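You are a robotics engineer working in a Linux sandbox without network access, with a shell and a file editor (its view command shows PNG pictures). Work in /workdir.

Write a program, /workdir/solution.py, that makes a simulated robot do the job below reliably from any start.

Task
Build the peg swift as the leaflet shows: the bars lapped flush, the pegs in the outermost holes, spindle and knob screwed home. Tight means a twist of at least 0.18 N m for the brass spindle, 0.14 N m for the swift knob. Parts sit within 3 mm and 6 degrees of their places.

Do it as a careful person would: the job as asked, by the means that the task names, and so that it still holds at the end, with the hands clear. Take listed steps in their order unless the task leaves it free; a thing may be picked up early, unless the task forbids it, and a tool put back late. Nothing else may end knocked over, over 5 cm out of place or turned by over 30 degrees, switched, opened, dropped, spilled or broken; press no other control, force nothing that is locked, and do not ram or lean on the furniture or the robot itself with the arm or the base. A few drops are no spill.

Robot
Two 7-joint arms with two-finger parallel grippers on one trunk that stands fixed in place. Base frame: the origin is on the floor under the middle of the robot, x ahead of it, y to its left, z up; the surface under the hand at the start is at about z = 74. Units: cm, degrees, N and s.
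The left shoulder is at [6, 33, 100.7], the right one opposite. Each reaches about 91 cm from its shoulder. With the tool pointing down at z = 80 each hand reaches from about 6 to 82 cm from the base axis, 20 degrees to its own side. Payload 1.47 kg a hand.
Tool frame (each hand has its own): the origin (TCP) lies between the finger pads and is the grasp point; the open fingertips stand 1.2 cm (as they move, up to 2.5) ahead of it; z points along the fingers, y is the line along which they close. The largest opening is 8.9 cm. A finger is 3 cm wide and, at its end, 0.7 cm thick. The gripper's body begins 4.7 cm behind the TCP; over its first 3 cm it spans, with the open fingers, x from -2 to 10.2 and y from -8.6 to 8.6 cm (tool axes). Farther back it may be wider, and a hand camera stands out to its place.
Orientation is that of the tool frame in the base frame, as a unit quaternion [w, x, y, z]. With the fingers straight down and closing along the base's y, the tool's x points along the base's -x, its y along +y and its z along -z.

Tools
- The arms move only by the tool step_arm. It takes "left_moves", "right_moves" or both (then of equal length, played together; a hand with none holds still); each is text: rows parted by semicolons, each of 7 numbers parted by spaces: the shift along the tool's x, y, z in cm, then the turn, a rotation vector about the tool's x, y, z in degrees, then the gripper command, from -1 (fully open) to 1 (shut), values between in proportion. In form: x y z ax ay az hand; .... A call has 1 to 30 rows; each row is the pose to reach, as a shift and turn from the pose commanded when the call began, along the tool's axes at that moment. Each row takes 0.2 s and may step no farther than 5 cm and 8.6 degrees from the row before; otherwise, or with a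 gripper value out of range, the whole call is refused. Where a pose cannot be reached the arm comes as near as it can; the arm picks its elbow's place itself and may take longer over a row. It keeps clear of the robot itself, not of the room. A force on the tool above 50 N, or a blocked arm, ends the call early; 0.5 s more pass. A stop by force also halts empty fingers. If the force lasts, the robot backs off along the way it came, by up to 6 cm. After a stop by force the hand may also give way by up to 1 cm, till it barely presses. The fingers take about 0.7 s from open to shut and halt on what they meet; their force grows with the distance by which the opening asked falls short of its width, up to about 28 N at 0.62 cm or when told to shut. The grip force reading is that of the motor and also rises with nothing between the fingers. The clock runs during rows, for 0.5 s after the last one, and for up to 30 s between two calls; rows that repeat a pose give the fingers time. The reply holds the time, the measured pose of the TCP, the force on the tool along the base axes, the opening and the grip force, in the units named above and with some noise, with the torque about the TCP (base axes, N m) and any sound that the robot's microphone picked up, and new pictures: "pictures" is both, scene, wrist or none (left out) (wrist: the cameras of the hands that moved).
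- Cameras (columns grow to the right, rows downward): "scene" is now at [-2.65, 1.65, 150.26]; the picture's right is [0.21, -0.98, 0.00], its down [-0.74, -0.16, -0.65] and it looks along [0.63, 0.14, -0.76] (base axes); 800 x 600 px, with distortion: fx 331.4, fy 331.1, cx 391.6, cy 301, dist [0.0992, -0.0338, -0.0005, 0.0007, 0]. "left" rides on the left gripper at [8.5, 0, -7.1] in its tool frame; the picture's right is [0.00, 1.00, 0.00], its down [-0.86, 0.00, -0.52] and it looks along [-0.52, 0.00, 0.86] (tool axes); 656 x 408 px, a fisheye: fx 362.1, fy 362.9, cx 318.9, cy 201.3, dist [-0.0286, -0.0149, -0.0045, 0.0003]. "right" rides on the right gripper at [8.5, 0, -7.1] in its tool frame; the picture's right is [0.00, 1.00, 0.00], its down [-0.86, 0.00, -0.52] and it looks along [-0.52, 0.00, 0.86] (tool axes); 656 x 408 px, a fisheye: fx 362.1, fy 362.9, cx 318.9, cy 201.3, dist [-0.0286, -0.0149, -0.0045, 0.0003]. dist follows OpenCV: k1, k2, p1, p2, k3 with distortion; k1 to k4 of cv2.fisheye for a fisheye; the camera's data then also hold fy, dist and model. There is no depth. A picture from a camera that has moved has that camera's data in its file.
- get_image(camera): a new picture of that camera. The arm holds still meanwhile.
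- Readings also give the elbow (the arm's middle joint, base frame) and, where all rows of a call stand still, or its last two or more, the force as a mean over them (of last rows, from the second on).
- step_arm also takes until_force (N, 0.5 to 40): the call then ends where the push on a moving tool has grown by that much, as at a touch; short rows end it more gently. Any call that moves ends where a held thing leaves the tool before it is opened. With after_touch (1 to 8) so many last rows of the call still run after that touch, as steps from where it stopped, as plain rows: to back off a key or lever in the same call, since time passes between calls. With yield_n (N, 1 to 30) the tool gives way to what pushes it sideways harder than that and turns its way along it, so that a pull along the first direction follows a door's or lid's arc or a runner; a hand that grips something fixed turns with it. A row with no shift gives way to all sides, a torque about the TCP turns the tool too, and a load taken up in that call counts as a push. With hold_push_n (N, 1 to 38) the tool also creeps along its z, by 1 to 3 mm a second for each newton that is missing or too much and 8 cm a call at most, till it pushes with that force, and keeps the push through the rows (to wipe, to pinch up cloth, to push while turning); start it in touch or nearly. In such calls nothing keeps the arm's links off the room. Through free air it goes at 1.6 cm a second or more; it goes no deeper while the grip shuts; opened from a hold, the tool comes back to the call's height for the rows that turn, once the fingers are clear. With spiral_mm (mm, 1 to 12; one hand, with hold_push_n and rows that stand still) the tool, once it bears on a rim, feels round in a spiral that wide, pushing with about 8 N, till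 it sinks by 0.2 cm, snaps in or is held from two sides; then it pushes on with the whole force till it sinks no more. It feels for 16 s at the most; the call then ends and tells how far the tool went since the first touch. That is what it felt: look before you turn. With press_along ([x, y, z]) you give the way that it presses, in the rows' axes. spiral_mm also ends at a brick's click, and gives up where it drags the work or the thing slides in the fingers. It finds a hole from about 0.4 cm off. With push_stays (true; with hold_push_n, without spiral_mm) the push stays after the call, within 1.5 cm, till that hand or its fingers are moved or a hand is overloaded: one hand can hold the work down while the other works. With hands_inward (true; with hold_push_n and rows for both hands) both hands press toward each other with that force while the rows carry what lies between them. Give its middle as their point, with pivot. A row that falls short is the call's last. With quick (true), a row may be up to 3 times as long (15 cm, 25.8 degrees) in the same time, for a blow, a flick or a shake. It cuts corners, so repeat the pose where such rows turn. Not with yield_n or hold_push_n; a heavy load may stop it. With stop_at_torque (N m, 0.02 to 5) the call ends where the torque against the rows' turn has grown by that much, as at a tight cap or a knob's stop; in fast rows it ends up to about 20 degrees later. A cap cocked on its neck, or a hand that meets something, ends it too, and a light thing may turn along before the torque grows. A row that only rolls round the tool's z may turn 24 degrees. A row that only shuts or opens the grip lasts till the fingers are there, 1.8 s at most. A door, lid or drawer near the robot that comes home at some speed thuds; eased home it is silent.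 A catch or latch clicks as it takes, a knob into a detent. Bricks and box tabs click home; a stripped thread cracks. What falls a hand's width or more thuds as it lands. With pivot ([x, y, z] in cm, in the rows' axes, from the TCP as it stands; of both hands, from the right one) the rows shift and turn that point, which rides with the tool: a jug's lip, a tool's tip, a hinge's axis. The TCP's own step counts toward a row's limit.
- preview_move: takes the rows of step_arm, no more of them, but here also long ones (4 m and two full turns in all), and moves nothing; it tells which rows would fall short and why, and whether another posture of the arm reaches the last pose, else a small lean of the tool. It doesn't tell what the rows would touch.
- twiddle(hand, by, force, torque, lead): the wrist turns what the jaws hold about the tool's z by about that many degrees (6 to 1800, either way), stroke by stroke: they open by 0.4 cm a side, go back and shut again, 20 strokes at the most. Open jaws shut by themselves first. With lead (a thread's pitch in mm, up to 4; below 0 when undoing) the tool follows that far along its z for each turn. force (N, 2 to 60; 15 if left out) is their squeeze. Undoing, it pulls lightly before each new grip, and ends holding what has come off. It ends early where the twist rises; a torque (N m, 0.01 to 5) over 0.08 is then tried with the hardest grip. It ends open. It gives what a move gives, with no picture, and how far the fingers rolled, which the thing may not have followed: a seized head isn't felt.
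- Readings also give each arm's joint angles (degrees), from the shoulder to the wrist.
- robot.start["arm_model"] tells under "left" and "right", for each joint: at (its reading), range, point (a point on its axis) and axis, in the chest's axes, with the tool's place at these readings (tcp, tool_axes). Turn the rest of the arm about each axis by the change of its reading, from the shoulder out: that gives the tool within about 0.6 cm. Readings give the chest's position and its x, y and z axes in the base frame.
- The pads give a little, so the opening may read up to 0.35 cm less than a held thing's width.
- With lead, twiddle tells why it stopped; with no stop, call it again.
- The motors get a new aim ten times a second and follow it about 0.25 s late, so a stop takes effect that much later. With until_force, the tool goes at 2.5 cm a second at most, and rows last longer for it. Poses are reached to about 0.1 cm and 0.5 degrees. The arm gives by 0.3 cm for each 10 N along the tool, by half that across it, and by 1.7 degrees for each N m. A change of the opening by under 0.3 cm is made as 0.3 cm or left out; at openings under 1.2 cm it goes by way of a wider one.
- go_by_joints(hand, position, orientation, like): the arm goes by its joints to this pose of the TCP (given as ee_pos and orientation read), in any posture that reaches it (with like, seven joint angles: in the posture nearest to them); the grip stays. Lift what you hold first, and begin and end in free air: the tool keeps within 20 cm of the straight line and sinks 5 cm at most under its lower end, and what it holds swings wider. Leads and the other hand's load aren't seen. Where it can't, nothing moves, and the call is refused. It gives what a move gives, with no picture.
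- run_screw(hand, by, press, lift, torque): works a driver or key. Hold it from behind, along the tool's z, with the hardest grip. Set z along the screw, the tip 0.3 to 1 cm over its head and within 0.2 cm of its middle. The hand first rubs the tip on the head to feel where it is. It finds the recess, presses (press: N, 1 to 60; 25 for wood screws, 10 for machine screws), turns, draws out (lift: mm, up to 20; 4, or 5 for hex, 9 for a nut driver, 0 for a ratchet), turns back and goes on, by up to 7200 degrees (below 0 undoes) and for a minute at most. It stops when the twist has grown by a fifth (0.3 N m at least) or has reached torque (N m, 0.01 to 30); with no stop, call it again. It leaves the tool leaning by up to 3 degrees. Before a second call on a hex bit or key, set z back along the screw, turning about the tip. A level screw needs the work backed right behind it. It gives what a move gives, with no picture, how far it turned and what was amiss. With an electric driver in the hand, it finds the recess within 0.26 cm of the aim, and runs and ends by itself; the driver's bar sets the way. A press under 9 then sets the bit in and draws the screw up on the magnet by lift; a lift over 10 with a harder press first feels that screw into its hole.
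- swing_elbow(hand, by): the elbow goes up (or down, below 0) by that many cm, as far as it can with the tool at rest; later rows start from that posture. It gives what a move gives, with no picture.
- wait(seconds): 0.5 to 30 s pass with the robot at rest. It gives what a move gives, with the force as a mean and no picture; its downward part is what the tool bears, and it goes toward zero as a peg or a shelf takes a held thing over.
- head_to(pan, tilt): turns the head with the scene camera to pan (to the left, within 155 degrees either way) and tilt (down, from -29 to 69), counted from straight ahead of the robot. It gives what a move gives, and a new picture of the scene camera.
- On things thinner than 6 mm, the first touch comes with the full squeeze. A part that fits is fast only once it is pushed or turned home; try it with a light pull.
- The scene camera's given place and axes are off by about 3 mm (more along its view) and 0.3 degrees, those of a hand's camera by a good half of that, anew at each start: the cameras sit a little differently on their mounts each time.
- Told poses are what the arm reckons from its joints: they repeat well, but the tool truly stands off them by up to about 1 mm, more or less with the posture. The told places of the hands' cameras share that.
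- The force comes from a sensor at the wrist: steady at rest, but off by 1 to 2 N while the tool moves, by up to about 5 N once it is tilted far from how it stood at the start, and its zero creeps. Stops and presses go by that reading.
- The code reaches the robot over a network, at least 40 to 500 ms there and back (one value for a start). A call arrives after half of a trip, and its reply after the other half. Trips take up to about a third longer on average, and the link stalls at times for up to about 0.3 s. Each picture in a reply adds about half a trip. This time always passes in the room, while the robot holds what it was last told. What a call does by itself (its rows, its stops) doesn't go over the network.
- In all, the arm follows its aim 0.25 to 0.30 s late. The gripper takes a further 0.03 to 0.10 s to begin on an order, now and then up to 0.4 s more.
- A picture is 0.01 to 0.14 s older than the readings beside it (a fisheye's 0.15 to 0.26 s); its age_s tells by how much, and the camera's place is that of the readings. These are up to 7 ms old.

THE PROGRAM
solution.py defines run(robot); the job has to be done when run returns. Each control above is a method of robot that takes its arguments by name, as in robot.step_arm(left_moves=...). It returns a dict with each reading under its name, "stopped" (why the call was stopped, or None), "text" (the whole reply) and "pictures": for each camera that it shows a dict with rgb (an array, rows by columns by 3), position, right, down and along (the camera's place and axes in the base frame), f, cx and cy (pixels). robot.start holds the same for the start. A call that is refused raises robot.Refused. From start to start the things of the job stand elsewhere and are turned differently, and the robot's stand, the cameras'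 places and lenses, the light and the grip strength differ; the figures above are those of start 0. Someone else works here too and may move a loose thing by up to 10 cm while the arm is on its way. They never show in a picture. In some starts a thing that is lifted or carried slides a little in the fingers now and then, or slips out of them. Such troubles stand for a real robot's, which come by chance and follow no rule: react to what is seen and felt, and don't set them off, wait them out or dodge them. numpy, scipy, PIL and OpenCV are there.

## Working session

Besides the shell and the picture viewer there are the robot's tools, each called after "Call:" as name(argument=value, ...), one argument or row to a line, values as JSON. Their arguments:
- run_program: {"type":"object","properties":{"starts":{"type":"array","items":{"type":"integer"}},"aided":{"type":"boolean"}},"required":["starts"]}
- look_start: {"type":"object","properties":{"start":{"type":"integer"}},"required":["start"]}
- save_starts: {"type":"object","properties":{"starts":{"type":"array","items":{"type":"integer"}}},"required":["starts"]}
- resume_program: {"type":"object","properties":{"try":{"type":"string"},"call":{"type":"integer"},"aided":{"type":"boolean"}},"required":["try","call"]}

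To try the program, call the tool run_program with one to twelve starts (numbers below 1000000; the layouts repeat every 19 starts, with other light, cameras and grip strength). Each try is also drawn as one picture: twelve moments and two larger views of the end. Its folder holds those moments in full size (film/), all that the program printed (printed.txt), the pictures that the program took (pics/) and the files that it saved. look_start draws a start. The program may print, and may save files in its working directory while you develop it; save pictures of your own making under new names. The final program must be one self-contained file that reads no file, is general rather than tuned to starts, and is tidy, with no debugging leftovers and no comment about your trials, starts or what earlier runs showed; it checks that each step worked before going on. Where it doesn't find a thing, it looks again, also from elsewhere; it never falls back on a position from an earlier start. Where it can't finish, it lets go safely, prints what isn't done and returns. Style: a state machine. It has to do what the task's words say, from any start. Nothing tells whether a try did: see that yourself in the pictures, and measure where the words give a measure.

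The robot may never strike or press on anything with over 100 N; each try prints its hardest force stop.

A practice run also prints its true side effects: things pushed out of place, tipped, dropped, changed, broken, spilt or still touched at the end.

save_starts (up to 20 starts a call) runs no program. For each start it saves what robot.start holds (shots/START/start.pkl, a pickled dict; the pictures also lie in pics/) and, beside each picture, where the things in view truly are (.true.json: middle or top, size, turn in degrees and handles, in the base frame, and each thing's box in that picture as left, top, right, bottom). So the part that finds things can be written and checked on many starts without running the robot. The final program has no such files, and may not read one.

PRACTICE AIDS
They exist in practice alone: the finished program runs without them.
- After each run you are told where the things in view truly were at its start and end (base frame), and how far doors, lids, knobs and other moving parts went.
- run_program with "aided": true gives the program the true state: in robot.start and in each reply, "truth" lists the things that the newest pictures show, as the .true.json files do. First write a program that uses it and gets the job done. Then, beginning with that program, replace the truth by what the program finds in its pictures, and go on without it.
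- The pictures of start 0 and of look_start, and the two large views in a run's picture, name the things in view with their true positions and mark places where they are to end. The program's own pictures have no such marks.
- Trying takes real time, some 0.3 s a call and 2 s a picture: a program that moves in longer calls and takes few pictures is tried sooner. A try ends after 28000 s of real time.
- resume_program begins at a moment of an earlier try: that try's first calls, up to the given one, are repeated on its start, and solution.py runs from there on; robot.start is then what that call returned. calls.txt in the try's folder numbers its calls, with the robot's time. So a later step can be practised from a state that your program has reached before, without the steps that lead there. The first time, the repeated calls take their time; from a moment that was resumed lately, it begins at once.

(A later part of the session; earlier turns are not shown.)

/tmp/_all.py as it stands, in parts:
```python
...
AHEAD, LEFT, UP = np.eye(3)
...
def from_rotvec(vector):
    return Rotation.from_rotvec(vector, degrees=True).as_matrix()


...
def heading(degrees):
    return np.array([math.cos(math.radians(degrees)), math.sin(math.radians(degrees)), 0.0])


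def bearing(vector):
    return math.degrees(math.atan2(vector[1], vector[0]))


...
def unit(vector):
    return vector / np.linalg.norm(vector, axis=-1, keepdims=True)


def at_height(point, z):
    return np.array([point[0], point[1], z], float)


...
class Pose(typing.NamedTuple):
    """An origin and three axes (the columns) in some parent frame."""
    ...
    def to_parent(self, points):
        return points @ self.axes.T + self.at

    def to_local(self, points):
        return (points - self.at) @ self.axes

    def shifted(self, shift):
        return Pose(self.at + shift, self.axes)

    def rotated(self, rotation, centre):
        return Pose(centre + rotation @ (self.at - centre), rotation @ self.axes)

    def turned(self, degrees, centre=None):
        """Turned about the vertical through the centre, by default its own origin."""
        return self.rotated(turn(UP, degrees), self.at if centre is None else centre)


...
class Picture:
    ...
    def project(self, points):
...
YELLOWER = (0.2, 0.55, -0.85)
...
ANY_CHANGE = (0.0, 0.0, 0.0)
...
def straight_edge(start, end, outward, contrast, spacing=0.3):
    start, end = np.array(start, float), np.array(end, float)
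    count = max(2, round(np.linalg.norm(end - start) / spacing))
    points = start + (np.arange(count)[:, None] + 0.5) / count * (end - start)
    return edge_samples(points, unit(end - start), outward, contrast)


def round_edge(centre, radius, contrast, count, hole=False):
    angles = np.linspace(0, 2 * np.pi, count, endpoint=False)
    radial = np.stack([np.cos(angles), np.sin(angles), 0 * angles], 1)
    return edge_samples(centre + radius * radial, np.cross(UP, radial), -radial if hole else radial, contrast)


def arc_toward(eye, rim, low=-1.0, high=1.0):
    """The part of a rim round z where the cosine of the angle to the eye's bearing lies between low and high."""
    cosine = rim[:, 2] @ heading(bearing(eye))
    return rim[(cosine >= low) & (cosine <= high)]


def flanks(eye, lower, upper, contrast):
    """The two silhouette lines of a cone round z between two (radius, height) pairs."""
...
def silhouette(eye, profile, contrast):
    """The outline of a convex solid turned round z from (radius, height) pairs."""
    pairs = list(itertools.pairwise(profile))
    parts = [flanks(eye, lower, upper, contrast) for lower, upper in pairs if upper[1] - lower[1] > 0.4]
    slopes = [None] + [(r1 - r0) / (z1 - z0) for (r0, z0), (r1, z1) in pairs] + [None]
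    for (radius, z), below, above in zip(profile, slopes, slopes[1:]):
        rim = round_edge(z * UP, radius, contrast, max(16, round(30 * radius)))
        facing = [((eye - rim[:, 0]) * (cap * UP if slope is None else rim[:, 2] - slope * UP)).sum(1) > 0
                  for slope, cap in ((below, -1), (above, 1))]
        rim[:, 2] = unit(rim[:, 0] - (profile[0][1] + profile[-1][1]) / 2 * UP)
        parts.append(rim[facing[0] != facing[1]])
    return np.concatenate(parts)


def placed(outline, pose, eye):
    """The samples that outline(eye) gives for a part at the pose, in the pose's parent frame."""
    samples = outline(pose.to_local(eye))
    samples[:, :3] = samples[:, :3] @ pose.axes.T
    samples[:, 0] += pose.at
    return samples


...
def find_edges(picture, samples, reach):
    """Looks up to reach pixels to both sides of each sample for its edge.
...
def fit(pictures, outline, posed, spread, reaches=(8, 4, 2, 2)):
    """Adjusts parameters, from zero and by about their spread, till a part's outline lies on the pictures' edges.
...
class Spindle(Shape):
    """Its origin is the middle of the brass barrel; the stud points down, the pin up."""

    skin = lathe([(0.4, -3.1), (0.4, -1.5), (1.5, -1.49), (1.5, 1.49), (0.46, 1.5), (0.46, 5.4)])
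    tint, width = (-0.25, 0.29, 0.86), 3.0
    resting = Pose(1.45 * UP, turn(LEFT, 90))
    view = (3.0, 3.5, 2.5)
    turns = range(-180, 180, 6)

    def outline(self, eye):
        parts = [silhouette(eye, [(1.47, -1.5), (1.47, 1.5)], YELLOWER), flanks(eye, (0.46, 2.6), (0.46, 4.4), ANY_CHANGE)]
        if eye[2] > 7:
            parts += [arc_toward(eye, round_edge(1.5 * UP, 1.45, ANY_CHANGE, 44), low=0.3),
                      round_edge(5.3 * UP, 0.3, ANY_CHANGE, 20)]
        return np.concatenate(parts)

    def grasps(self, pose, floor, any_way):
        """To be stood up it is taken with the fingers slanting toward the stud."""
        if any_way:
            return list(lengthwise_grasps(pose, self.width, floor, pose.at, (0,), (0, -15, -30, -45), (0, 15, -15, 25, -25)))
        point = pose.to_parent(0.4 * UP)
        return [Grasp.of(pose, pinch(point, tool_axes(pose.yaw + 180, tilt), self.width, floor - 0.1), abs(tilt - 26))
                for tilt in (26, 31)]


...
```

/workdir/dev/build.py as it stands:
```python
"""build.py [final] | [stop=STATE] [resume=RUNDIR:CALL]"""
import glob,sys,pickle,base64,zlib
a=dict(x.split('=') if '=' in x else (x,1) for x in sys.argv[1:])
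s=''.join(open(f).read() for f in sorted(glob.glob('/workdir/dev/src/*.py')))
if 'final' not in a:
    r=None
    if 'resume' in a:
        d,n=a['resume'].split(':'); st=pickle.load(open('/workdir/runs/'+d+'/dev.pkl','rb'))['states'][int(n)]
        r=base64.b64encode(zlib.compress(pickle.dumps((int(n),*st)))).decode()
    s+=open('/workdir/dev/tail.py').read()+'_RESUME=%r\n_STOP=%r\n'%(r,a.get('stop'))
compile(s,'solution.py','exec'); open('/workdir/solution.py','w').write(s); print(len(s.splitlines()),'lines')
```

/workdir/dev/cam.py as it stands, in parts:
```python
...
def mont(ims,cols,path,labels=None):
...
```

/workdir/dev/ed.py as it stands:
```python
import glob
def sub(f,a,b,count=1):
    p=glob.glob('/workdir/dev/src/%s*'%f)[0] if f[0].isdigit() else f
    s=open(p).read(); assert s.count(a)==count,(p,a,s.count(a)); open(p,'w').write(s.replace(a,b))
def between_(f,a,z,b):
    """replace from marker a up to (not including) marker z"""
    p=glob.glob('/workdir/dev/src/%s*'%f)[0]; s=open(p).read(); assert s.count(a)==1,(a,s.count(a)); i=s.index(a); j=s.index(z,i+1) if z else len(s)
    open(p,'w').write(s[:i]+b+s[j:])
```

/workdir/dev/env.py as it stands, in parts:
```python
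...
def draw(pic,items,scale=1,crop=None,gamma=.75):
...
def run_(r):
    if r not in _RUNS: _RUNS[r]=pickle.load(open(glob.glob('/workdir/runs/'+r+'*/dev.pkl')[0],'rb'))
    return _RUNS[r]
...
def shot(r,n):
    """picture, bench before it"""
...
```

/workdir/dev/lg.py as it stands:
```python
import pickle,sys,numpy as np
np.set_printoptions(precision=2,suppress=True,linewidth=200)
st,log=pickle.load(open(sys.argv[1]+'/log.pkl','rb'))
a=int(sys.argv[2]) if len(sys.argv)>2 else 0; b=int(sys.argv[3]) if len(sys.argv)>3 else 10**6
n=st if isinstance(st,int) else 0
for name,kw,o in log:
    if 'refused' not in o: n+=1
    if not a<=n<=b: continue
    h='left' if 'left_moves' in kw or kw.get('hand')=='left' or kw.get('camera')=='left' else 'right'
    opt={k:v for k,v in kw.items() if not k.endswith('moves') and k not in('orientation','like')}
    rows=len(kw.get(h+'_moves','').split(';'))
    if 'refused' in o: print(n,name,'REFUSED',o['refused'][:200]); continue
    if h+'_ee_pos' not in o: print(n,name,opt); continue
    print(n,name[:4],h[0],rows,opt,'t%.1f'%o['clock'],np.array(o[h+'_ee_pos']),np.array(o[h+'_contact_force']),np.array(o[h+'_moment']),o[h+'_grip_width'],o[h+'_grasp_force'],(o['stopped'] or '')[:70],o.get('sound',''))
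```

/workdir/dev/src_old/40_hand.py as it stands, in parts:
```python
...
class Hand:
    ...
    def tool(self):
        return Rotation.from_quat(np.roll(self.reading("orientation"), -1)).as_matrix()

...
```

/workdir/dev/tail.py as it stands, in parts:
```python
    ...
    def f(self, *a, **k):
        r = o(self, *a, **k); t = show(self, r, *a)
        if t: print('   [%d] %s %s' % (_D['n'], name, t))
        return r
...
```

View /tmp/a.png

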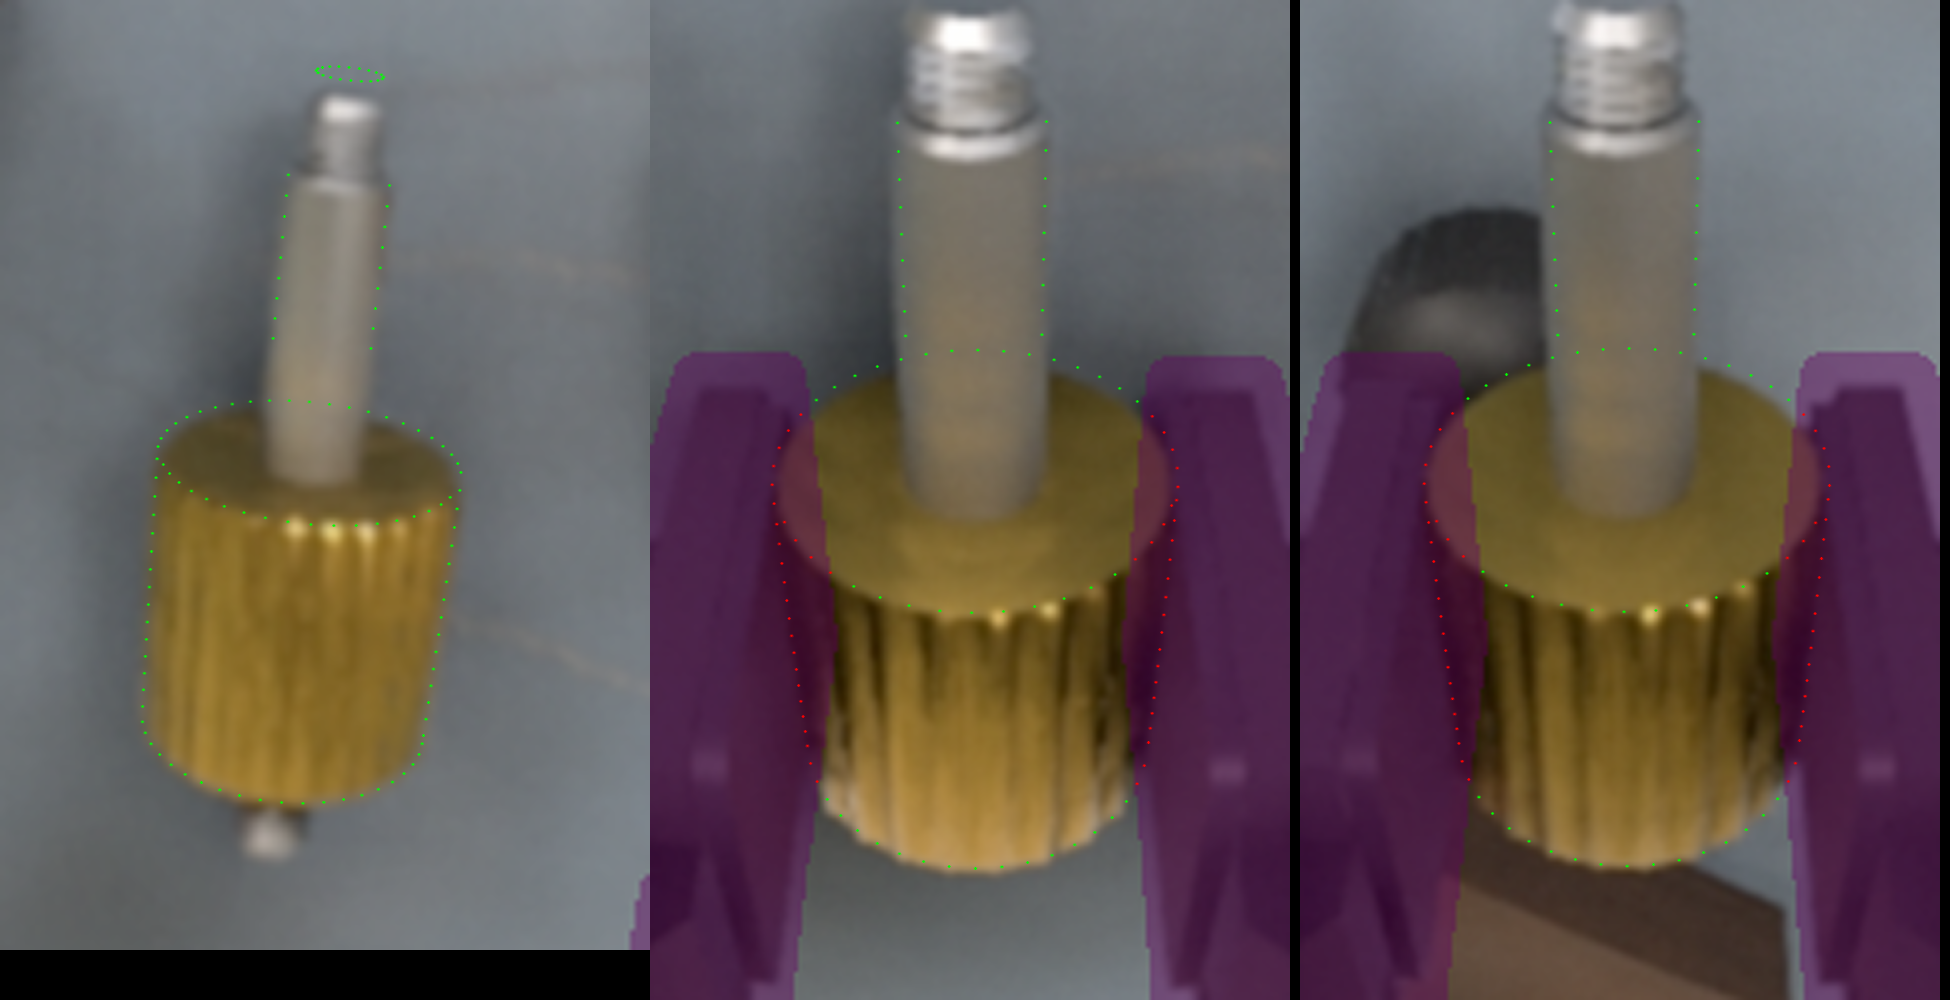

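```bash
cd /workdir && cat >> dev/env.py <<'EOF'
def dimfit(items,model,d0,sd,reaches=(6,4,2,2,2)):
    """items: (pictures, pose, spread of x y z yaw); model(eye,d,d0) keeps its sample count for a given eye and d0"""
    d=np.array(d0,float); nd=len(d); v=np.r_[d,np.zeros(4*len(items))]; v0=v.copy(); sp=np.r_[sd,np.concatenate([i[2] for i in items])]
    po=lambda v,k:items[k][1].shifted(v[nd+4*k:nd+4*k+3]).turned(v[nd+4*k+3])
    for r in reaches:
        E=[]
        for k,(pics,_,_) in enumerate(items):
            for p in pics:
                eye=po(v,k).to_local(p.camera.at); S=model(eye,v[:nd],d0); W=placed(lambda e:S.copy(),po(v,k),p.camera.at)
                n,pts,px,nr=find_edges(p,W,r); idx=[int(np.argmin(np.abs(W[:,0]-q).sum(1))) for q in pts]; E.append((k,p,eye,idx,px,nr,n))
        def ms(v): return [((p.project(po(v,k).to_parent(model(eye,v[:nd],d0)[idx,0]))-px)*nr).sum(1) for k,p,eye,idx,px,nr,n in E]
        def c(v):
            m=np.concatenate(ms(v)); s=.25*r; return np.r_[np.sign(m)*s*np.sqrt(np.log1p((m/s)**2)),.5*(v-v0)/sp]
        v=optimize.least_squares(c,v,x_scale=sp,max_nfev=20).x
    print('dims',np.round(v[:nd],3).tolist()); print('shares',np.array([(np.abs(m)<1).sum()/e[-1] for m,e in zip(ms(v),E)])); print(v[nd:].reshape(-1,4).T)
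    return v[:nd],[po(v,k) for k in range(len(items))]
EOF
cat > /tmp/d3.py <<'EOF'
exec(open('/workdir/dev/env.py').read())
def model(eye,d,d0):
    R,Rb,Hb,Rt,Ht,Rp,Rq,Hq=d
    D=math.hypot(*eye[:2]); out=[]
    def fl(r,r0,z0,z1,c):
        for s in (1,-1):
            rad=heading(bearing(eye)+s*math.degrees(math.acos(min(r0/D,1)))); out.append(straight_edge(r*rad+z0*UP,r*rad+z1*UP,rad,c,.2))
    fl(R,1.49,-1.3,1.3,YELLOWER); fl(Rp,.5,2.8,4.0,ANY_CHANGE)
    rim=round_edge(-Hb*UP,Rb,YELLOWER,60); rim=arc_toward(eye,rim,low=.3); rim[:,2]=unit(rim[:,2]-UP); out.append(rim)
    rim=round_edge(Ht*UP,Rt,YELLOWER,60); rim=arc_toward(eye,rim,-.88,0); rim[:,2]=unit(rim[:,2]+UP); out.append(rim)
    out.append(arc_toward(eye,round_edge(Ht*UP,Rt,ANY_CHANGE,60),low=.3))
    rim=arc_toward(eye,round_edge(Hq*UP,Rq,ANY_CHANGE,24),high=-.3); out.append(rim)
    return np.concatenate(out)
items=[]
for n in (275,282):
    p,b=shot('026',n); f=[f for f in run_('026')['fits'] if f['n']==275][0]; po=Pose(*f['pose']); items.append(([p],Pose(at_height(po.at,b.table_z+1.49),po.axes),(.3,.3,.001,2)))
d0=[1.49,1.45,1.5,1.4,1.5,.5,.33,5.05]
d,ps=dimfit(items,model,d0,[.05,.03,.02,.1,.02,.05,.02,.3])
mont([draw(i[0][0],[(lambda e:model(e,d,d0),q)],4,(160,270)) for i,q in zip(items,ps)],3,'/tmp/a.png')
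EOF
python /tmp/d3.py
```

```text
dims [1.458, 1.406, 1.502, 1.397, 1.503, 0.494, 0.325, 4.918]
shares [0.86 0.84]
[[-0.01  0.03]
 [-0.01 -0.01]
 [-0.    0.  ]
 [-0.18  0.44]]
```

View /tmp/a.png

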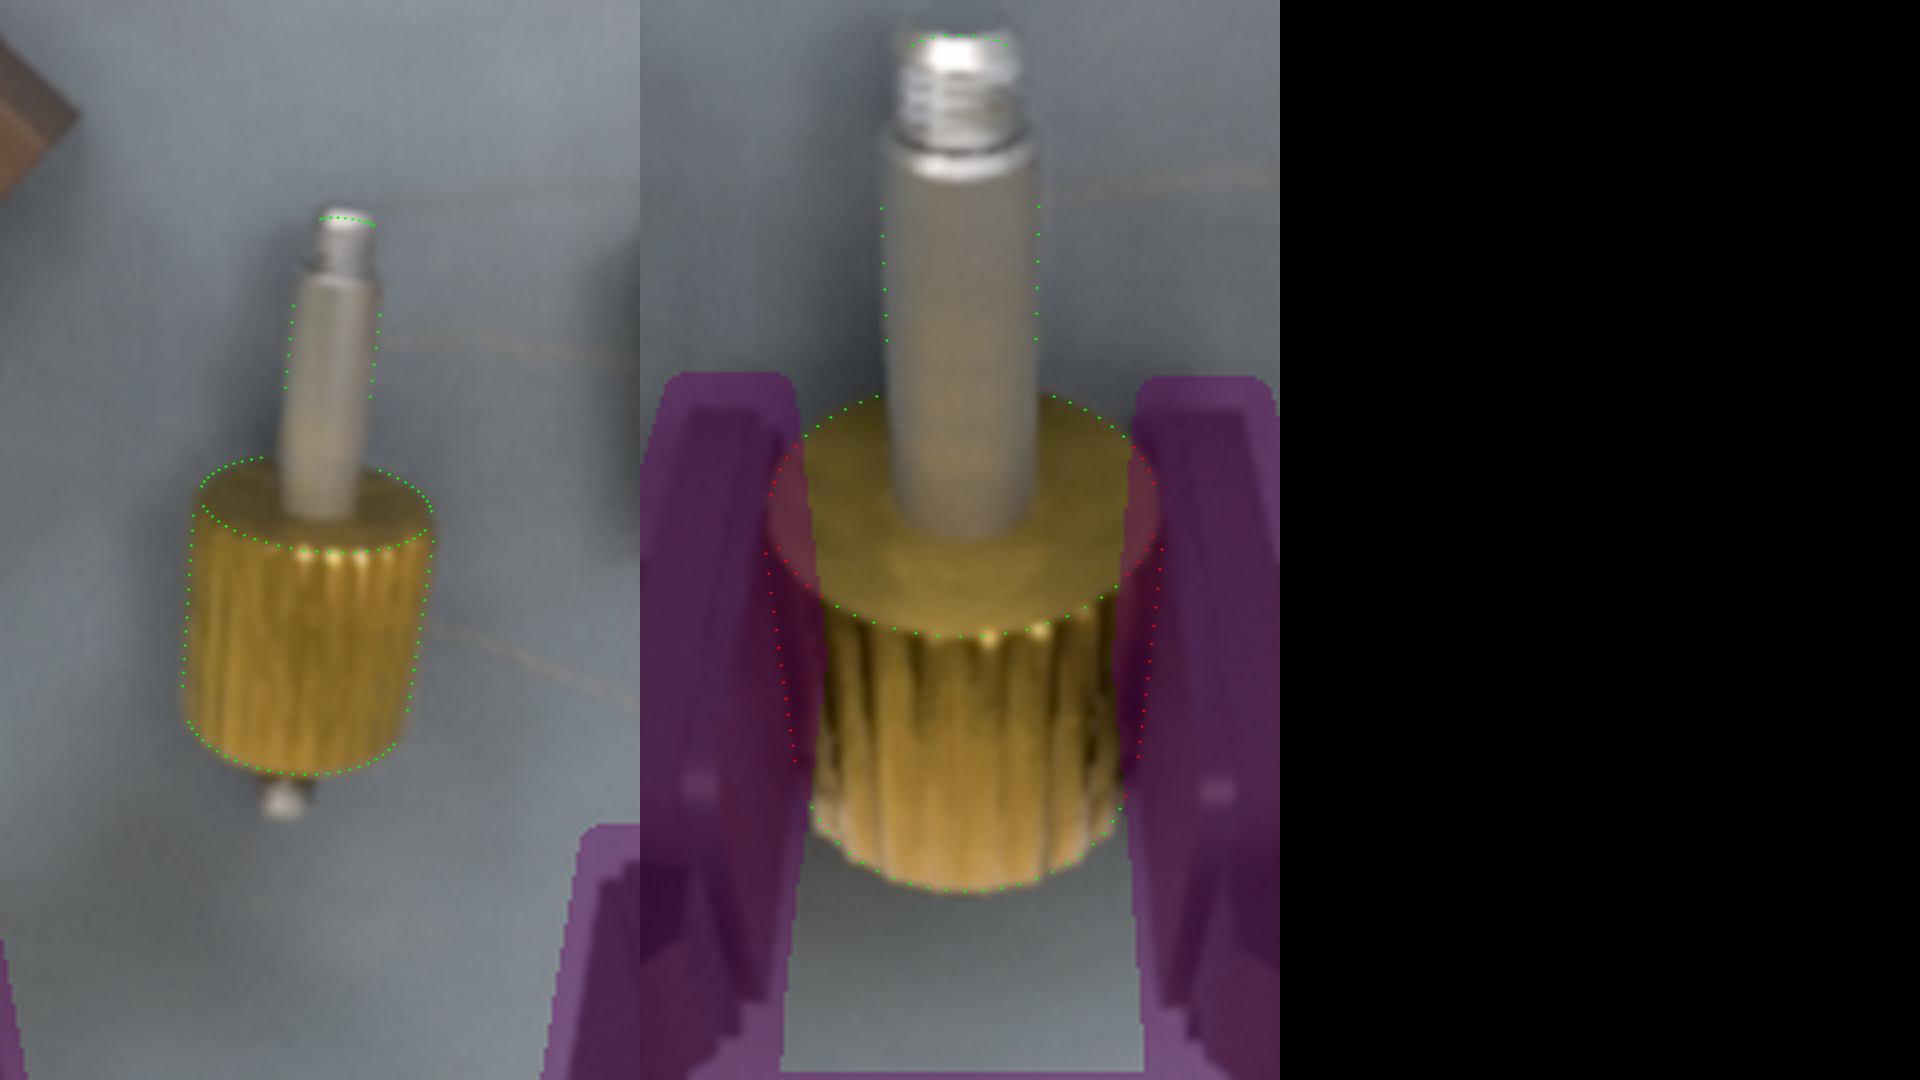

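```bash
cd /workdir && python - <<'EOF'
exec(open('/workdir/dev/ed.py').read())
between_('30','        parts = [silhouette(eye, [(1.47, -1.5)','''        return np.concatenate(parts)

    def grasps(self, pose, floor, any_way):
        """To be''','''        parts = [silhouette(eye, [(1.4, -1.5), (1.46, -1.4), (1.46, 1.4), (1.4, 1.5)], YELLOWER),
                 flanks(eye, (0.495, 2.6), (0.495, 4.4), ANY_CHANGE)]
        if eye[2] > 7:
            parts += [arc_toward(eye, round_edge(1.5 * UP, 1.4, ANY_CHANGE, 60), low=0.3),
                      arc_toward(eye, round_edge(5.3 * UP, 0.3, ANY_CHANGE, 24), low=0.3)]
''')
sub('30','resting = Pose(1.45 * UP','resting = Pose(1.48 * UP')
EOF
cat > /tmp/d3.py <<'EOF'
exec(open('/workdir/dev/env.py').read())
for n in (282,285):
    p,b=shot('026',n)
    if p.who=='take': h0=p.held
    po=lambda v:p.tool@h0.rotated(from_rotvec(v[3:]),np.zeros(3)).shifted(v[:3])
    v,sh=fit([p],p.thing.shape.outline,po,(0.15,0.15,0.06,0.3,0.7,1.0)); print(n,p.who,p.thing.name,v,'%.2f'%sh,'origin moved',p.tool.to_local(po(v).at)-h0.at)
EOF
python /tmp/d3.py; python dev/build.py
```

```text
282 take spindle [-0.2  -0.01  0.03  0.    0.23  0.01] 0.61 origin moved [-0.19 -0.01  0.03]
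285 check_load spindle [-0.17 -0.03  0.03  0.    0.43 -0.01] 0.66 origin moved [-0.16 -0.03  0.03]
1947 lines
```

Call:
run_program(
  starts=[8],
)

```text
start 8: the program ran to its end; ended at 16356 s after 13446 calls; force stops 0; side effects: none; picture: runs/027_start8/film.png
truly, at the start (base frame, cm): 
truly, at the end (base frame, cm): lower swift foot middle [77.5, 23.6, 75.1], turned -67.0 degrees; swift cross foot middle [77.5, 23.6, 75.1], turned 23.0 degrees; nylon spacer middle [59.9, -16.9, 74.5], turned -135.0 degrees; swift arm middle [48.9, 40.1, 74.9], turned -83.0 degrees; swift arm middle [54.1, 46.0, 74.9], turned -89.0 degrees; swift peg middle [69.0, -26.4, 80.0], turned -97.0 degrees; swift peg middle [75.9, -27.2, 80.0], turned -97.0 degrees; swift peg middle [68.3, -32.4, 80.0], turned -97.0 degrees; swift peg middle [75.2, -33.2, 80.0], turned -97.0 degrees; brass spindle middle [77.5, 23.6, 78.8], turned 119.0 degrees; swift knob middle [59.6, -28.6, 75.1], turned 170.0 degrees
 -0.057 j7 -140 z 5.56
   [13283] steady moment -0.050 j7 -141 z 5.56
   [13287] steady moment -0.037 j7 -141 z 5.56
   [13291] steady moment -0.060 j7 -141 z 5.56
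   [13295] steady moment -0.090 j7 -142 z 5.56
   [13299] steady moment -0.093 j7 -142 z 5.56
   [13303] steady moment -0.097 j7 -142 z 5.56
   [13307] steady moment -0.050 j7 -143 z 5.56
   [13311] steady moment 0.020 j7 -143 z 5.56
   [13315] steady moment -0.027 j7 -143 z 5.56
   [13319] steady moment -0.067 j7 -144 z 5.56
   [13323] steady moment -0.087 j7 -144 z 5.56
   [13327] steady moment -0.067 j7 -144 z 5.56
   [13331] steady moment -0.033 j7 -144 z 5.56
   [13335] steady moment -0.013 j7 -145 z 5.56
   [13339] steady moment -0.040 j7 -145 z 5.56
   [13343] steady moment -0.073 j7 -145 z 5.56
   [13347] steady moment -0.063 j7 -145 z 5.56
   [13351] steady moment -0.107 j7 -146 z 5.58
   [13355] steady moment -0.073 j7 -146 z 5.58
   [13359] steady moment -0.050 j7 -147 z 5.58
   [13363] steady moment -0.010 j7 -147 z 5.58
   [13367] steady moment -0.013 j7 -147 z 5.58
   [13371] steady moment -0.040 j7 -148 z 5.58
   [13375] steady moment -0.073 j7 -148 z 5.58
   [13379] steady moment -0.113 j7 -148 z 5.58
   [13383] steady moment -0.047 j7 -148 z 5.58
   [13387] steady moment -0.080 j7 -148 z 5.58
   [13391] steady moment -0.083 j7 -149 z 5.58
   [13395] steady moment -0.037 j7 -149 z 5.58
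   [13399] steady moment -0.097 j7 -149 z 5.58
   [13403] steady moment -0.083 j7 -149 z 5.58
   [13407] steady moment -0.057 j7 -150 z 5.58
   [13411] steady moment -0.090 j7 -150 z 5.58
   [13415] steady moment -0.093 j7 -151 z 5.58
   [13419] steady moment -0.110 j7 -151 z 5.58
   [13423] steady moment -0.047 j7 -152 z 5.57
   [13427] steady moment -0.017 j7 -152 z 5.57
   [13431] steady moment -0.057 j7 -152 z 5.57
   [13435] fit locate_bars/locate_feet share 0.06 [ 0.23 -0.54 -0.    0.97] -> [75.67 21.86 73.92] -40.6
   [13435] fit locate_bars/locate_feet share 0.06 [-0.16  0.25  0.    0.64] -> [74.08 23.55 73.92] -42.9
While screwing the spindle home: the swift is not where it was.
== TIGHTEN_SPINDLE at call 13438
   [13439] survey t 16334 cpu 86 missing []
While screwing the spindle home: the left hand did not get through: out of reach.
Not done: screwing the spindle home; putting on the washer; putting on the lower arm; lapping the upper arm over it; starting the knob on its thread; screwing the knob home; setting the pegs in the outermost holes; turning the arms as the leaflet shows them.
```

```bash
cd /workdir; grep -n "" runs/027_start8/printed.txt | sed -n '30,135p' | cut -c1-190
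```

```text
30:   [98] fit locate/take share 1.00 [-0.08  0.11 -0.    0.31] -> [63.28 36.69 74.03] -267.2
31:   [106] feel left False tcp [63.53 32.33 76.74]
32:   [110] take upper foot left at [63.28 36.69 74.03] yaw -87 open 4.01 held [4.37 0.   2.67] goal [55.   -1.   74.03]
33:   [113] fit in_hand/check_load share 0.74 [ 0.03  0.02  0.05  0.04 -0.21 -0.04] -> [51.45 -4.54 78.99] -44.7
34:   [113] fit locate_bars/locate_feet share 0.99 [ 0.03 -0.08 -0.03  0.26] -> [55.03 -1.08 74.  ] 45.3
35:   [113] fit locate_bars/locate_feet share 0.99 [ 0.03 -0.08 -0.03  0.26] -> [55.03 -1.08 74.  ] 45.3
36:   [121] feel left True tcp [51.92  2.01 76.7 ] load z -0.04
37:   [124] fit rise_of/f share 0.92 [ 0.02  0.03  0.07 -0.1 ] -> [55.05 -1.05 74.  ] -44.8
38:   [124] rise_of upper foot -0.03
39:Done: lapping the upper foot over it.
40:== SPINDLE at call 127
41:   [128] survey t 264 cpu 32 missing []
42:   [132] fit locate/take share 0.81 [-0.08  0.15 -0.    0.68] -> [ 70.28 -12.38  75.47] -145.3
43:   [139] feel right False tcp [ 70.3  -12.34  76.81]
44:   [145] take spindle right at [ 70.28 -12.38  75.47] yaw -145 open 2.96 held [-0.03  0.    1.28] goal [ 50.   -24.    75.51]
45:   [148] fit in_hand/check_load share 0.67 [-0.06 -0.   -0.03  0.    0.13 -2.1 ] -> [ 49.94 -23.92  79.65] -143.2
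46:   [151] feel right True tcp [ 50.11 -23.99  76.77] load z 1.49
47:== SPINDLE at call 156
48:   [157] survey t 318 cpu 38 missing []
49:   [161] fit locate/take share 0.81 [ 0.19  0.18 -0.01  0.34] -> [ 51.73 -26.51  75.5 ] -147.7
50:   [169] feel right False tcp [ 50.91 -26.97  77.06]
51:   [172] take spindle right at [ 51.73 -26.51  75.5 ] yaw 33 open 2.96 held [-0.2   0.    1.84] goal [55.03 -1.08 78.03]
52:   [175] fit in_hand/check_load share 0.50 [-0.13 -0.    0.09 -0.    0.55 -0.02] -> [52.12 -4.57 82.07] -0.2
53:   [175] fit locate_bars/locate_feet share 0.95 [ 0.03 -0.   -0.01  0.15] -> [55.06 -1.09 73.99] 45.4
54:   [175] fit locate_bars/locate_feet share 0.95 [ 0.03 -0.   -0.01  0.15] -> [55.06 -1.09 73.99] 45.4
55:   [180] feel right True tcp [53.47 -1.13 79.18] load z 4.02
56:   [183] fit rise_of/f share 0.58 [ 0.07 -0.05 -0.03  0.  ] -> [55.13 -1.14 78.  ] 0.0
57:   [183] rise_of spindle -0.03
58:Done: standing the spindle in the feet.
59:== TIGHTEN_SPINDLE at call 186
60:   [187] survey t 378 cpu 42 missing []
61:   [191] fit locate_bars/locate_feet share 0.98 [ 0.03 -0.16  0.    0.06] -> [55.09 -1.24 73.99] 45.5
62:   [191] fit locate_bars/locate_feet share 0.98 [0.03 0.14 0.   0.06] -> [55.09 -1.24 73.99] 45.5
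63:   [196] steady moment 0.000 j7 -140 z 5.63
64:   [200] steady moment 0.017 j7 -57 z 5.60
65:   [204] steady moment 0.020 j7 25 z 5.60
66:   [208] steady moment 0.020 j7 108 z 5.56
67:   [212] steady moment 0.017 j7 152 z 5.54
68:   [216] steady moment 0.017 j7 154 z 5.54
69:   [220] fit locate_bars/locate_feet share 0.96 [ 0.05 -0.03  0.   -0.03] -> [55.14 -1.27 73.99] 45.4
70:   [220] fit locate_bars/locate_feet share 0.96 [ 0.05 -0.03  0.   -0.03] -> [55.14 -1.27 73.99] 45.4
71:   [225] steady moment 0.000 j7 -130 z 5.63
72:   [229] steady moment 0.023 j7 -47 z 5.60
73:   [233] steady moment 0.013 j7 35 z 5.57
74:   [237] steady moment 0.010 j7 117 z 5.54
75:   [241] steady moment 0.013 j7 152 z 5.53
76:   [245] fit locate_bars/locate_feet share 0.96 [ 0.08 -0.01 -0.   -0.06] -> [55.22 -1.28 73.99] 45.4
77:   [245] fit locate_bars/locate_feet share 0.96 [ 0.08 -0.01 -0.   -0.06] -> [55.22 -1.28 73.99] 45.4
78:   [250] steady moment 0.010 j7 -129 z 5.64
79:   [254] steady moment 0.027 j7 -47 z 5.61
80:   [258] steady moment 0.010 j7 36 z 5.58
81:   [262] steady moment 0.020 j7 118 z 5.55
82:   [266] steady moment 0.020 j7 152 z 5.53
83:   [270] fit locate_bars/locate_feet share 0.97 [ 0.05 -0.05  0.01  0.02] -> [55.27 -1.33 74.01] 45.4
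84:   [270] fit locate_bars/locate_feet share 0.97 [ 0.05 -0.05  0.01  0.02] -> [55.27 -1.33 74.01] 45.4
85:   [275] steady moment 0.010 j7 -130 z 5.59
86:   [279] steady moment 0.020 j7 -48 z 5.55
87:   [283] steady moment 0.027 j7 35 z 5.53
88:   [287] steady moment -0.000 j7 117 z 5.49
89:   [291] steady moment 0.013 j7 152 z 5.48
90:   [295] steady moment -0.003 j7 154 z 5.48
91:   [299] fit locate_bars/locate_feet share 0.97 [ 0.04 -0.01 -0.02 -0.04] -> [55.31 -1.34 73.99] 45.4
92:   [299] fit locate_bars/locate_feet share 0.97 [ 0.04 -0.01 -0.02 -0.04] -> [55.31 -1.34 73.99] 45.4
93:   [305] steady moment 0.013 j7 -130 z 5.66
94:   [309] steady moment -0.010 j7 -48 z 5.62
95:   [313] steady moment 0.027 j7 35 z 5.59
96:   [317] steady moment 0.013 j7 56 z 5.59
97:   [321] steady moment -0.097 j7 62 z 5.57
98:   [325] steady moment -0.070 j7 63 z 5.57
99:   [329] steady moment -0.113 j7 63 z 5.57
100:   [333] steady moment -0.053 j7 64 z 5.57
101:   [337] steady moment -0.143 j7 64 z 5.59
102:   [341] steady moment -0.040 j7 66 z 5.56
103:   [345] steady moment 0.013 j7 66 z 5.55
104:   [349] steady moment -0.027 j7 67 z 5.56
105:   [353] steady moment -0.110 j7 67 z 5.56
106:   [357] steady moment -0.147 j7 67 z 5.56
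107:   [361] steady moment -0.077 j7 67 z 5.58
108:   [365] steady moment -0.047 j7 68 z 5.57
109:   [369] steady moment -0.057 j7 68 z 5.56
110:   [373] steady moment -0.030 j7 69 z 5.56
111:   [377] steady moment -0.150 j7 70 z 5.56
112:   [381] steady moment -0.170 j7 71 z 5.56
113:   [385] steady moment -0.037 j7 71 z 5.56
114:   [389] steady moment -0.080 j7 71 z 5.57
115:   [393] steady moment -0.057 j7 72 z 5.56
116:   [397] steady moment -0.040 j7 72 z 5.55
117:   [401] steady moment -0.107 j7 72 z 5.57
118:   [405] steady moment -0.087 j7 72 z 5.55
119:   [409] steady moment -0.143 j7 72 z 5.56
120:   [413] steady moment -0.070 j7 72 z 5.56
121:   [417] steady moment -0.077 j7 73 z 5.56
122:   [421] steady moment -0.067 j7 73 z 5.58
123:   [425] steady moment -0.100 j7 74 z 5.58
124:   [429] steady moment -0.053 j7 74 z 5.58
125:   [433] steady moment -0.030 j7 74 z 5.55
126:   [437] steady moment -0.107 j7 76 z 5.53
127:   [441] steady moment -0.073 j7 76 z 5.56
128:   [445] steady moment 0.003 j7 77 z 5.56
129:   [449] steady moment -0.143 j7 77 z 5.54
130:   [453] steady moment -0.030 j7 77 z 5.55
131:   [457] steady moment -0.117 j7 77 z 5.57
132:   [461] steady moment -0.073 j7 78 z 5.54
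133:   [465] steady moment 0.023 j7 78 z 5.56
134:   [469] steady moment -0.050 j7 80 z 5.54
135:   [473] steady moment -0.037 j7 81 z 5.56
```

```bash
cd /workdir && for r in 026_start8 027_start8 006_start0 006_start1 006_start2 006_start5 006_start9; do echo $r; ls -l --time-style=full-iso runs/$r | awk '{print $7,$9}' | grep -E "solution|film.png|printed|log.pkl|s1"; done; ls -l --time-style=full-iso runs/027_start8/pics | awk '{print $7,$9}' | grep png | sed -n '1,45p' | tr '\n' ' '; python dev/lg.py runs/027_start8 300 326 | cut -c1-210; ls -la runs/027_start8
```

```text
026_start8
00:00:00.000000000 film.png
00:14:24.215932110 log.pkl
00:14:24.212518507 printed.txt
00:05:11.391378919 solution.py
027_start8
00:00:00.000000000 film.png
06:03:01.280462434 log.pkl
06:03:01.137320247 printed.txt
00:20:11.012907588 solution.py
006_start0
00:00:00.000000000 film.png
21:18:11.295819453 log.pkl
21:18:09.372259178 printed.txt
21:18:11.295107163 s1.pkl
21:18:05.193128628 solution.py
006_start1
00:00:00.000000000 film.png
21:17:55.762358573 log.pkl
21:17:53.949412256 printed.txt
21:17:55.761757773 s1.pkl
21:17:48.396471825 solution.py
006_start2
00:00:00.000000000 film.png
21:17:56.677310467 log.pkl
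21:17:54.516770312 printed.txt
21:17:56.676764257 s1.pkl
21:17:48.814206753 solution.py
006_start5
00:00:00.000000000 film.png
21:18:11.413761048 log.pkl
21:18:09.719134173 printed.txt
21:18:11.413091807 s1.pkl
21:18:03.883683872 solution.py
006_start9
00:00:00.000000000 film.png
21:17:56.891434461 log.pkl
21:17:54.838183452 printed.txt
21:17:56.890917300 s1.pkl
21:17:48.851462880 solution.py
00:00:00.000000000 000_left.png 00:00:00.000000000 000_right.png 00:00:00.000000000 000_scene.png 00:00:00.000000000 004_scene.png 00:00:00.000000000 017_scene.png 00:00:00.000000000 024_left.png 00:00:00.000000000 026_left.png 00:00:00.000000000 029_left.png 00:00:00.000000000 032_left.png 00:00:00.000000000 042_right.png 00:00:00.000000000 045_right.png 00:00:00.000000000 047_right.png 00:00:00.000000000 050_right.png 00:00:00.000000000 055_scene.png 00:00:00.000000000 061_left.png 00:00:00.000000000 069_left.png 00:00:00.000000000 073_left.png 00:00:00.000000000 089_scene.png 00:00:00.000000000 094_left.png 00:00:00.000000000 10297_left.png 00:00:00.000000000 102_left.png 00:00:00.000000000 10301_scene.png 00:00:00.000000000 10305_left.png 00:00:00.000000000 105_left.png 00:00:00.000000000 115_left.png 00:00:00.000000000 1192_right.png 00:00:00.000000000 120_scene.png 00:00:00.000000000 125_left.png 00:00:00.000000000 13542_left.png 00:00:00.000000000 13546_scene.png 00:00:00.000000000 13553_scene.png 00:00:00.000000000 138_left.png 00:00:00.000000000 142_left.png 00:00:00.000000000 154_left.png 00:00:00.000000000 158_scene.png 00:00:00.000000000 162_right.png 00:00:00.000000000 176_right.png 00:00:00.000000000 180_right.png 00:00:00.000000000 190_scene.png 00:00:00.000000000 194_right.png 00:00:00.000000000 206_right.png 00:00:00.000000000 210_right.png 00:00:00.000000000 218_right.png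 00:00:00.000000000 223_scene.png 00:00:00.000000000 227_right.png 300 step r 3 {} t619.4 [55.33 -1.33 79.57] [-0.9  0.3  0.3] [-0.02 -0.12  0.  ] 4.56 0.0  
301 step r 2 {} t620.5 [55.34 -1.34 79.59] [-0.6  0.1  0.3] [ 0.01 -0.08 -0.01] 4.56 0.0  
302 step r 1 {} t621.7 [55.34 -1.33 79.69] [-1.8 -0.4  2.2] [ 0.02 -0.12  0.  ] 2.96 22.0  
303 wait r 1 {'seconds': 0.5} t622.9 [55.34 -1.32 79.69] [-0.5  0.7  1.2] [-0.02 -0.07  0.01] 2.96 21.8  
304 wait r 1 {'seconds': 0.5} t624.1 [55.34 -1.32 79.69] [-0.2  1.   1.5] [-0.11  0.01  0.01] 2.96 22.0  
305 wait r 1 {'seconds': 0.5} t625.4 [55.34 -1.32 79.69] [-0.2  1.   1.2] [ 0.04 -0.1   0.02] 2.96 21.8  
306 step r 30 {'hold_push_n': 6, 'stop_at_torque': 0.1} t632.5 [55.29 -1.35 79.65] [-2.6  0.1  3.8] [ 0.01 -0.14  0.01] 2.96 21.8  
307 wait r 1 {'seconds': 0.5} t633.8 [55.29 -1.35 79.65] [-3.7 -0.6  4.9] [ 0.03 -0.16  0.  ] 2.96 22.0  
308 wait r 1 {'seconds': 0.5} t635.0 [55.29 -1.35 79.65] [-2.4  0.2  4.2] [-0.05 -0.09  0.01] 2.96 21.2  
309 wait r 1 {'seconds': 0.5} t636.2 [55.29 -1.35 79.65] [-3.9 -0.6  5.5] [-0.05 -0.07 -0.04] 2.96 21.4  
310 step r 30 {'hold_push_n': 6, 'stop_at_torque': 0.1} t646.2 [55.3  -1.3  79.62] [-3.   0.8  6.2] [-0.07 -0.07  0.06] 2.96 21.7  
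311 wait r 1 {'seconds': 0.5} t647.4 [55.3  -1.3  79.62] [-3.   0.9  6.1] [-0.08 -0.07  0.02] 2.96 22.0  
312 wait r 1 {'seconds': 0.5} t648.6 [55.3  -1.3  79.62] [-2.7  0.9  6.1] [-0.08 -0.04  0.05] 2.96 21.9  
313 wait r 1 {'seconds': 0.5} t649.8 [55.31 -1.3  79.62] [-2.7  1.1  6.1] [-0.06 -0.02  0.01] 2.96 21.8  
314 step r 30 {'hold_push_n': 6, 'stop_at_torque': 0.1} t652.4 [55.33 -1.33 79.62] [0.1 0.6 0.6] [ 0.02 -0.07 -0.09] 2.96 22.0 stopped in row 10 (right hand): the torque grew by the amount asked; t 
315 wait r 1 {'seconds': 0.5} t653.6 [55.33 -1.33 79.62] [-0.4  0.1  0.4] [ 0.04 -0.05 -0.04] 2.96 22.0  
316 wait r 1 {'seconds': 0.5} t654.8 [55.33 -1.33 79.62] [-0.4 -0.1  0.2] [ 0.06 -0.01  0.02] 2.96 22.4  
317 wait r 1 {'seconds': 0.5} t656.0 [55.33 -1.33 79.62] [-0.4 -0.1  0.2] [ 0.01 -0.06  0.06] 2.96 21.6  
318 step r 30 {'hold_push_n': 6, 'stop_at_torque': 0.1} t657.8 [55.4  -1.38 79.6 ] [-0.9  0.   0.4] [ 0.05 -0.11 -0.17] 2.92 21.9 stopped in row 4 (right hand): the torque grew by the amount asked; th 
319 wait r 1 {'seconds': 0.5} t659.0 [55.4  -1.38 79.6 ] [-0.9  0.1  0.3] [-0.04 -0.14 -0.16] 2.92 21.6  
320 wait r 1 {'seconds': 0.5} t660.2 [55.4  -1.38 79.6 ] [-1.  -0.1  0.3] [-0.05 -0.17 -0.09] 2.92 22.1  
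321 wait r 1 {'seconds': 0.5} t661.5 [55.4  -1.38 79.6 ] [-0.8 -0.2  0.4] [-0.03 -0.13 -0.04] 2.92 21.9  
322 step r 30 {'hold_push_n': 6, 'stop_at_torque': 0.1} t662.5 [55.42 -1.37 79.6 ] [0.1 0.5 0.1] [ 0.07 -0.04 -0.2 ] 2.92 21.8 stopped in row 2 (right hand): the torque grew by the amount asked; th 
323 wait r 1 {'seconds': 0.5} t663.7 [55.41 -1.37 79.6 ] [0.  0.3 0.1] [ 0.02 -0.09 -0.01] 2.92 22.1  
324 wait r 1 {'seconds': 0.5} t665.0 [55.41 -1.37 79.6 ] [-0.2  0.2  0.1] [ 0.1  -0.03 -0.09] 2.92 21.9  
325 wait r 1 {'seconds': 0.5} t666.2 [55.41 -1.38 79.6 ] [-0.3  0.3  0.2] [ 0.06 -0.04 -0.11] 2.92 21.6  
326 step r 30 {'hold_push_n': 6, 'stop_at_torque': 0.1} t667.2 [55.42 -1.4  79.6 ] [-0.5 -0.4  0.4] [ 0.1  -0.08 -0.12] 2.89 22.1 stopped in row 2 (right hand): the torque grew by the amount asked; th 
total 56036
drwxr-xr-x  4 agent agent     4096 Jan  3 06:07 .
drwxr-xr-x 45 agent agent     4096 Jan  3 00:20 ..
-rw-r--r--  1 agent agent   276909 Jan  1  1970 calls.txt
-rw-r--r--  1 agent agent 23645780 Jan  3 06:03 dev.pkl
drwxr-xr-x  2 agent agent     4096 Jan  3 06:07 film
-rw-r--r--  1 agent agent  1364767 Jan  1  1970 film.png
-rw-r--r--  1 agent agent 31809702 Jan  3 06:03 log.pkl
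drwxr-xr-x  2 agent agent     4096 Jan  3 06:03 pics
-rw-r--r--  1 agent agent   155310 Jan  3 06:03 printed.txt
-rw-r--r--  1 agent agent    91726 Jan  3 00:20 solution.py
```

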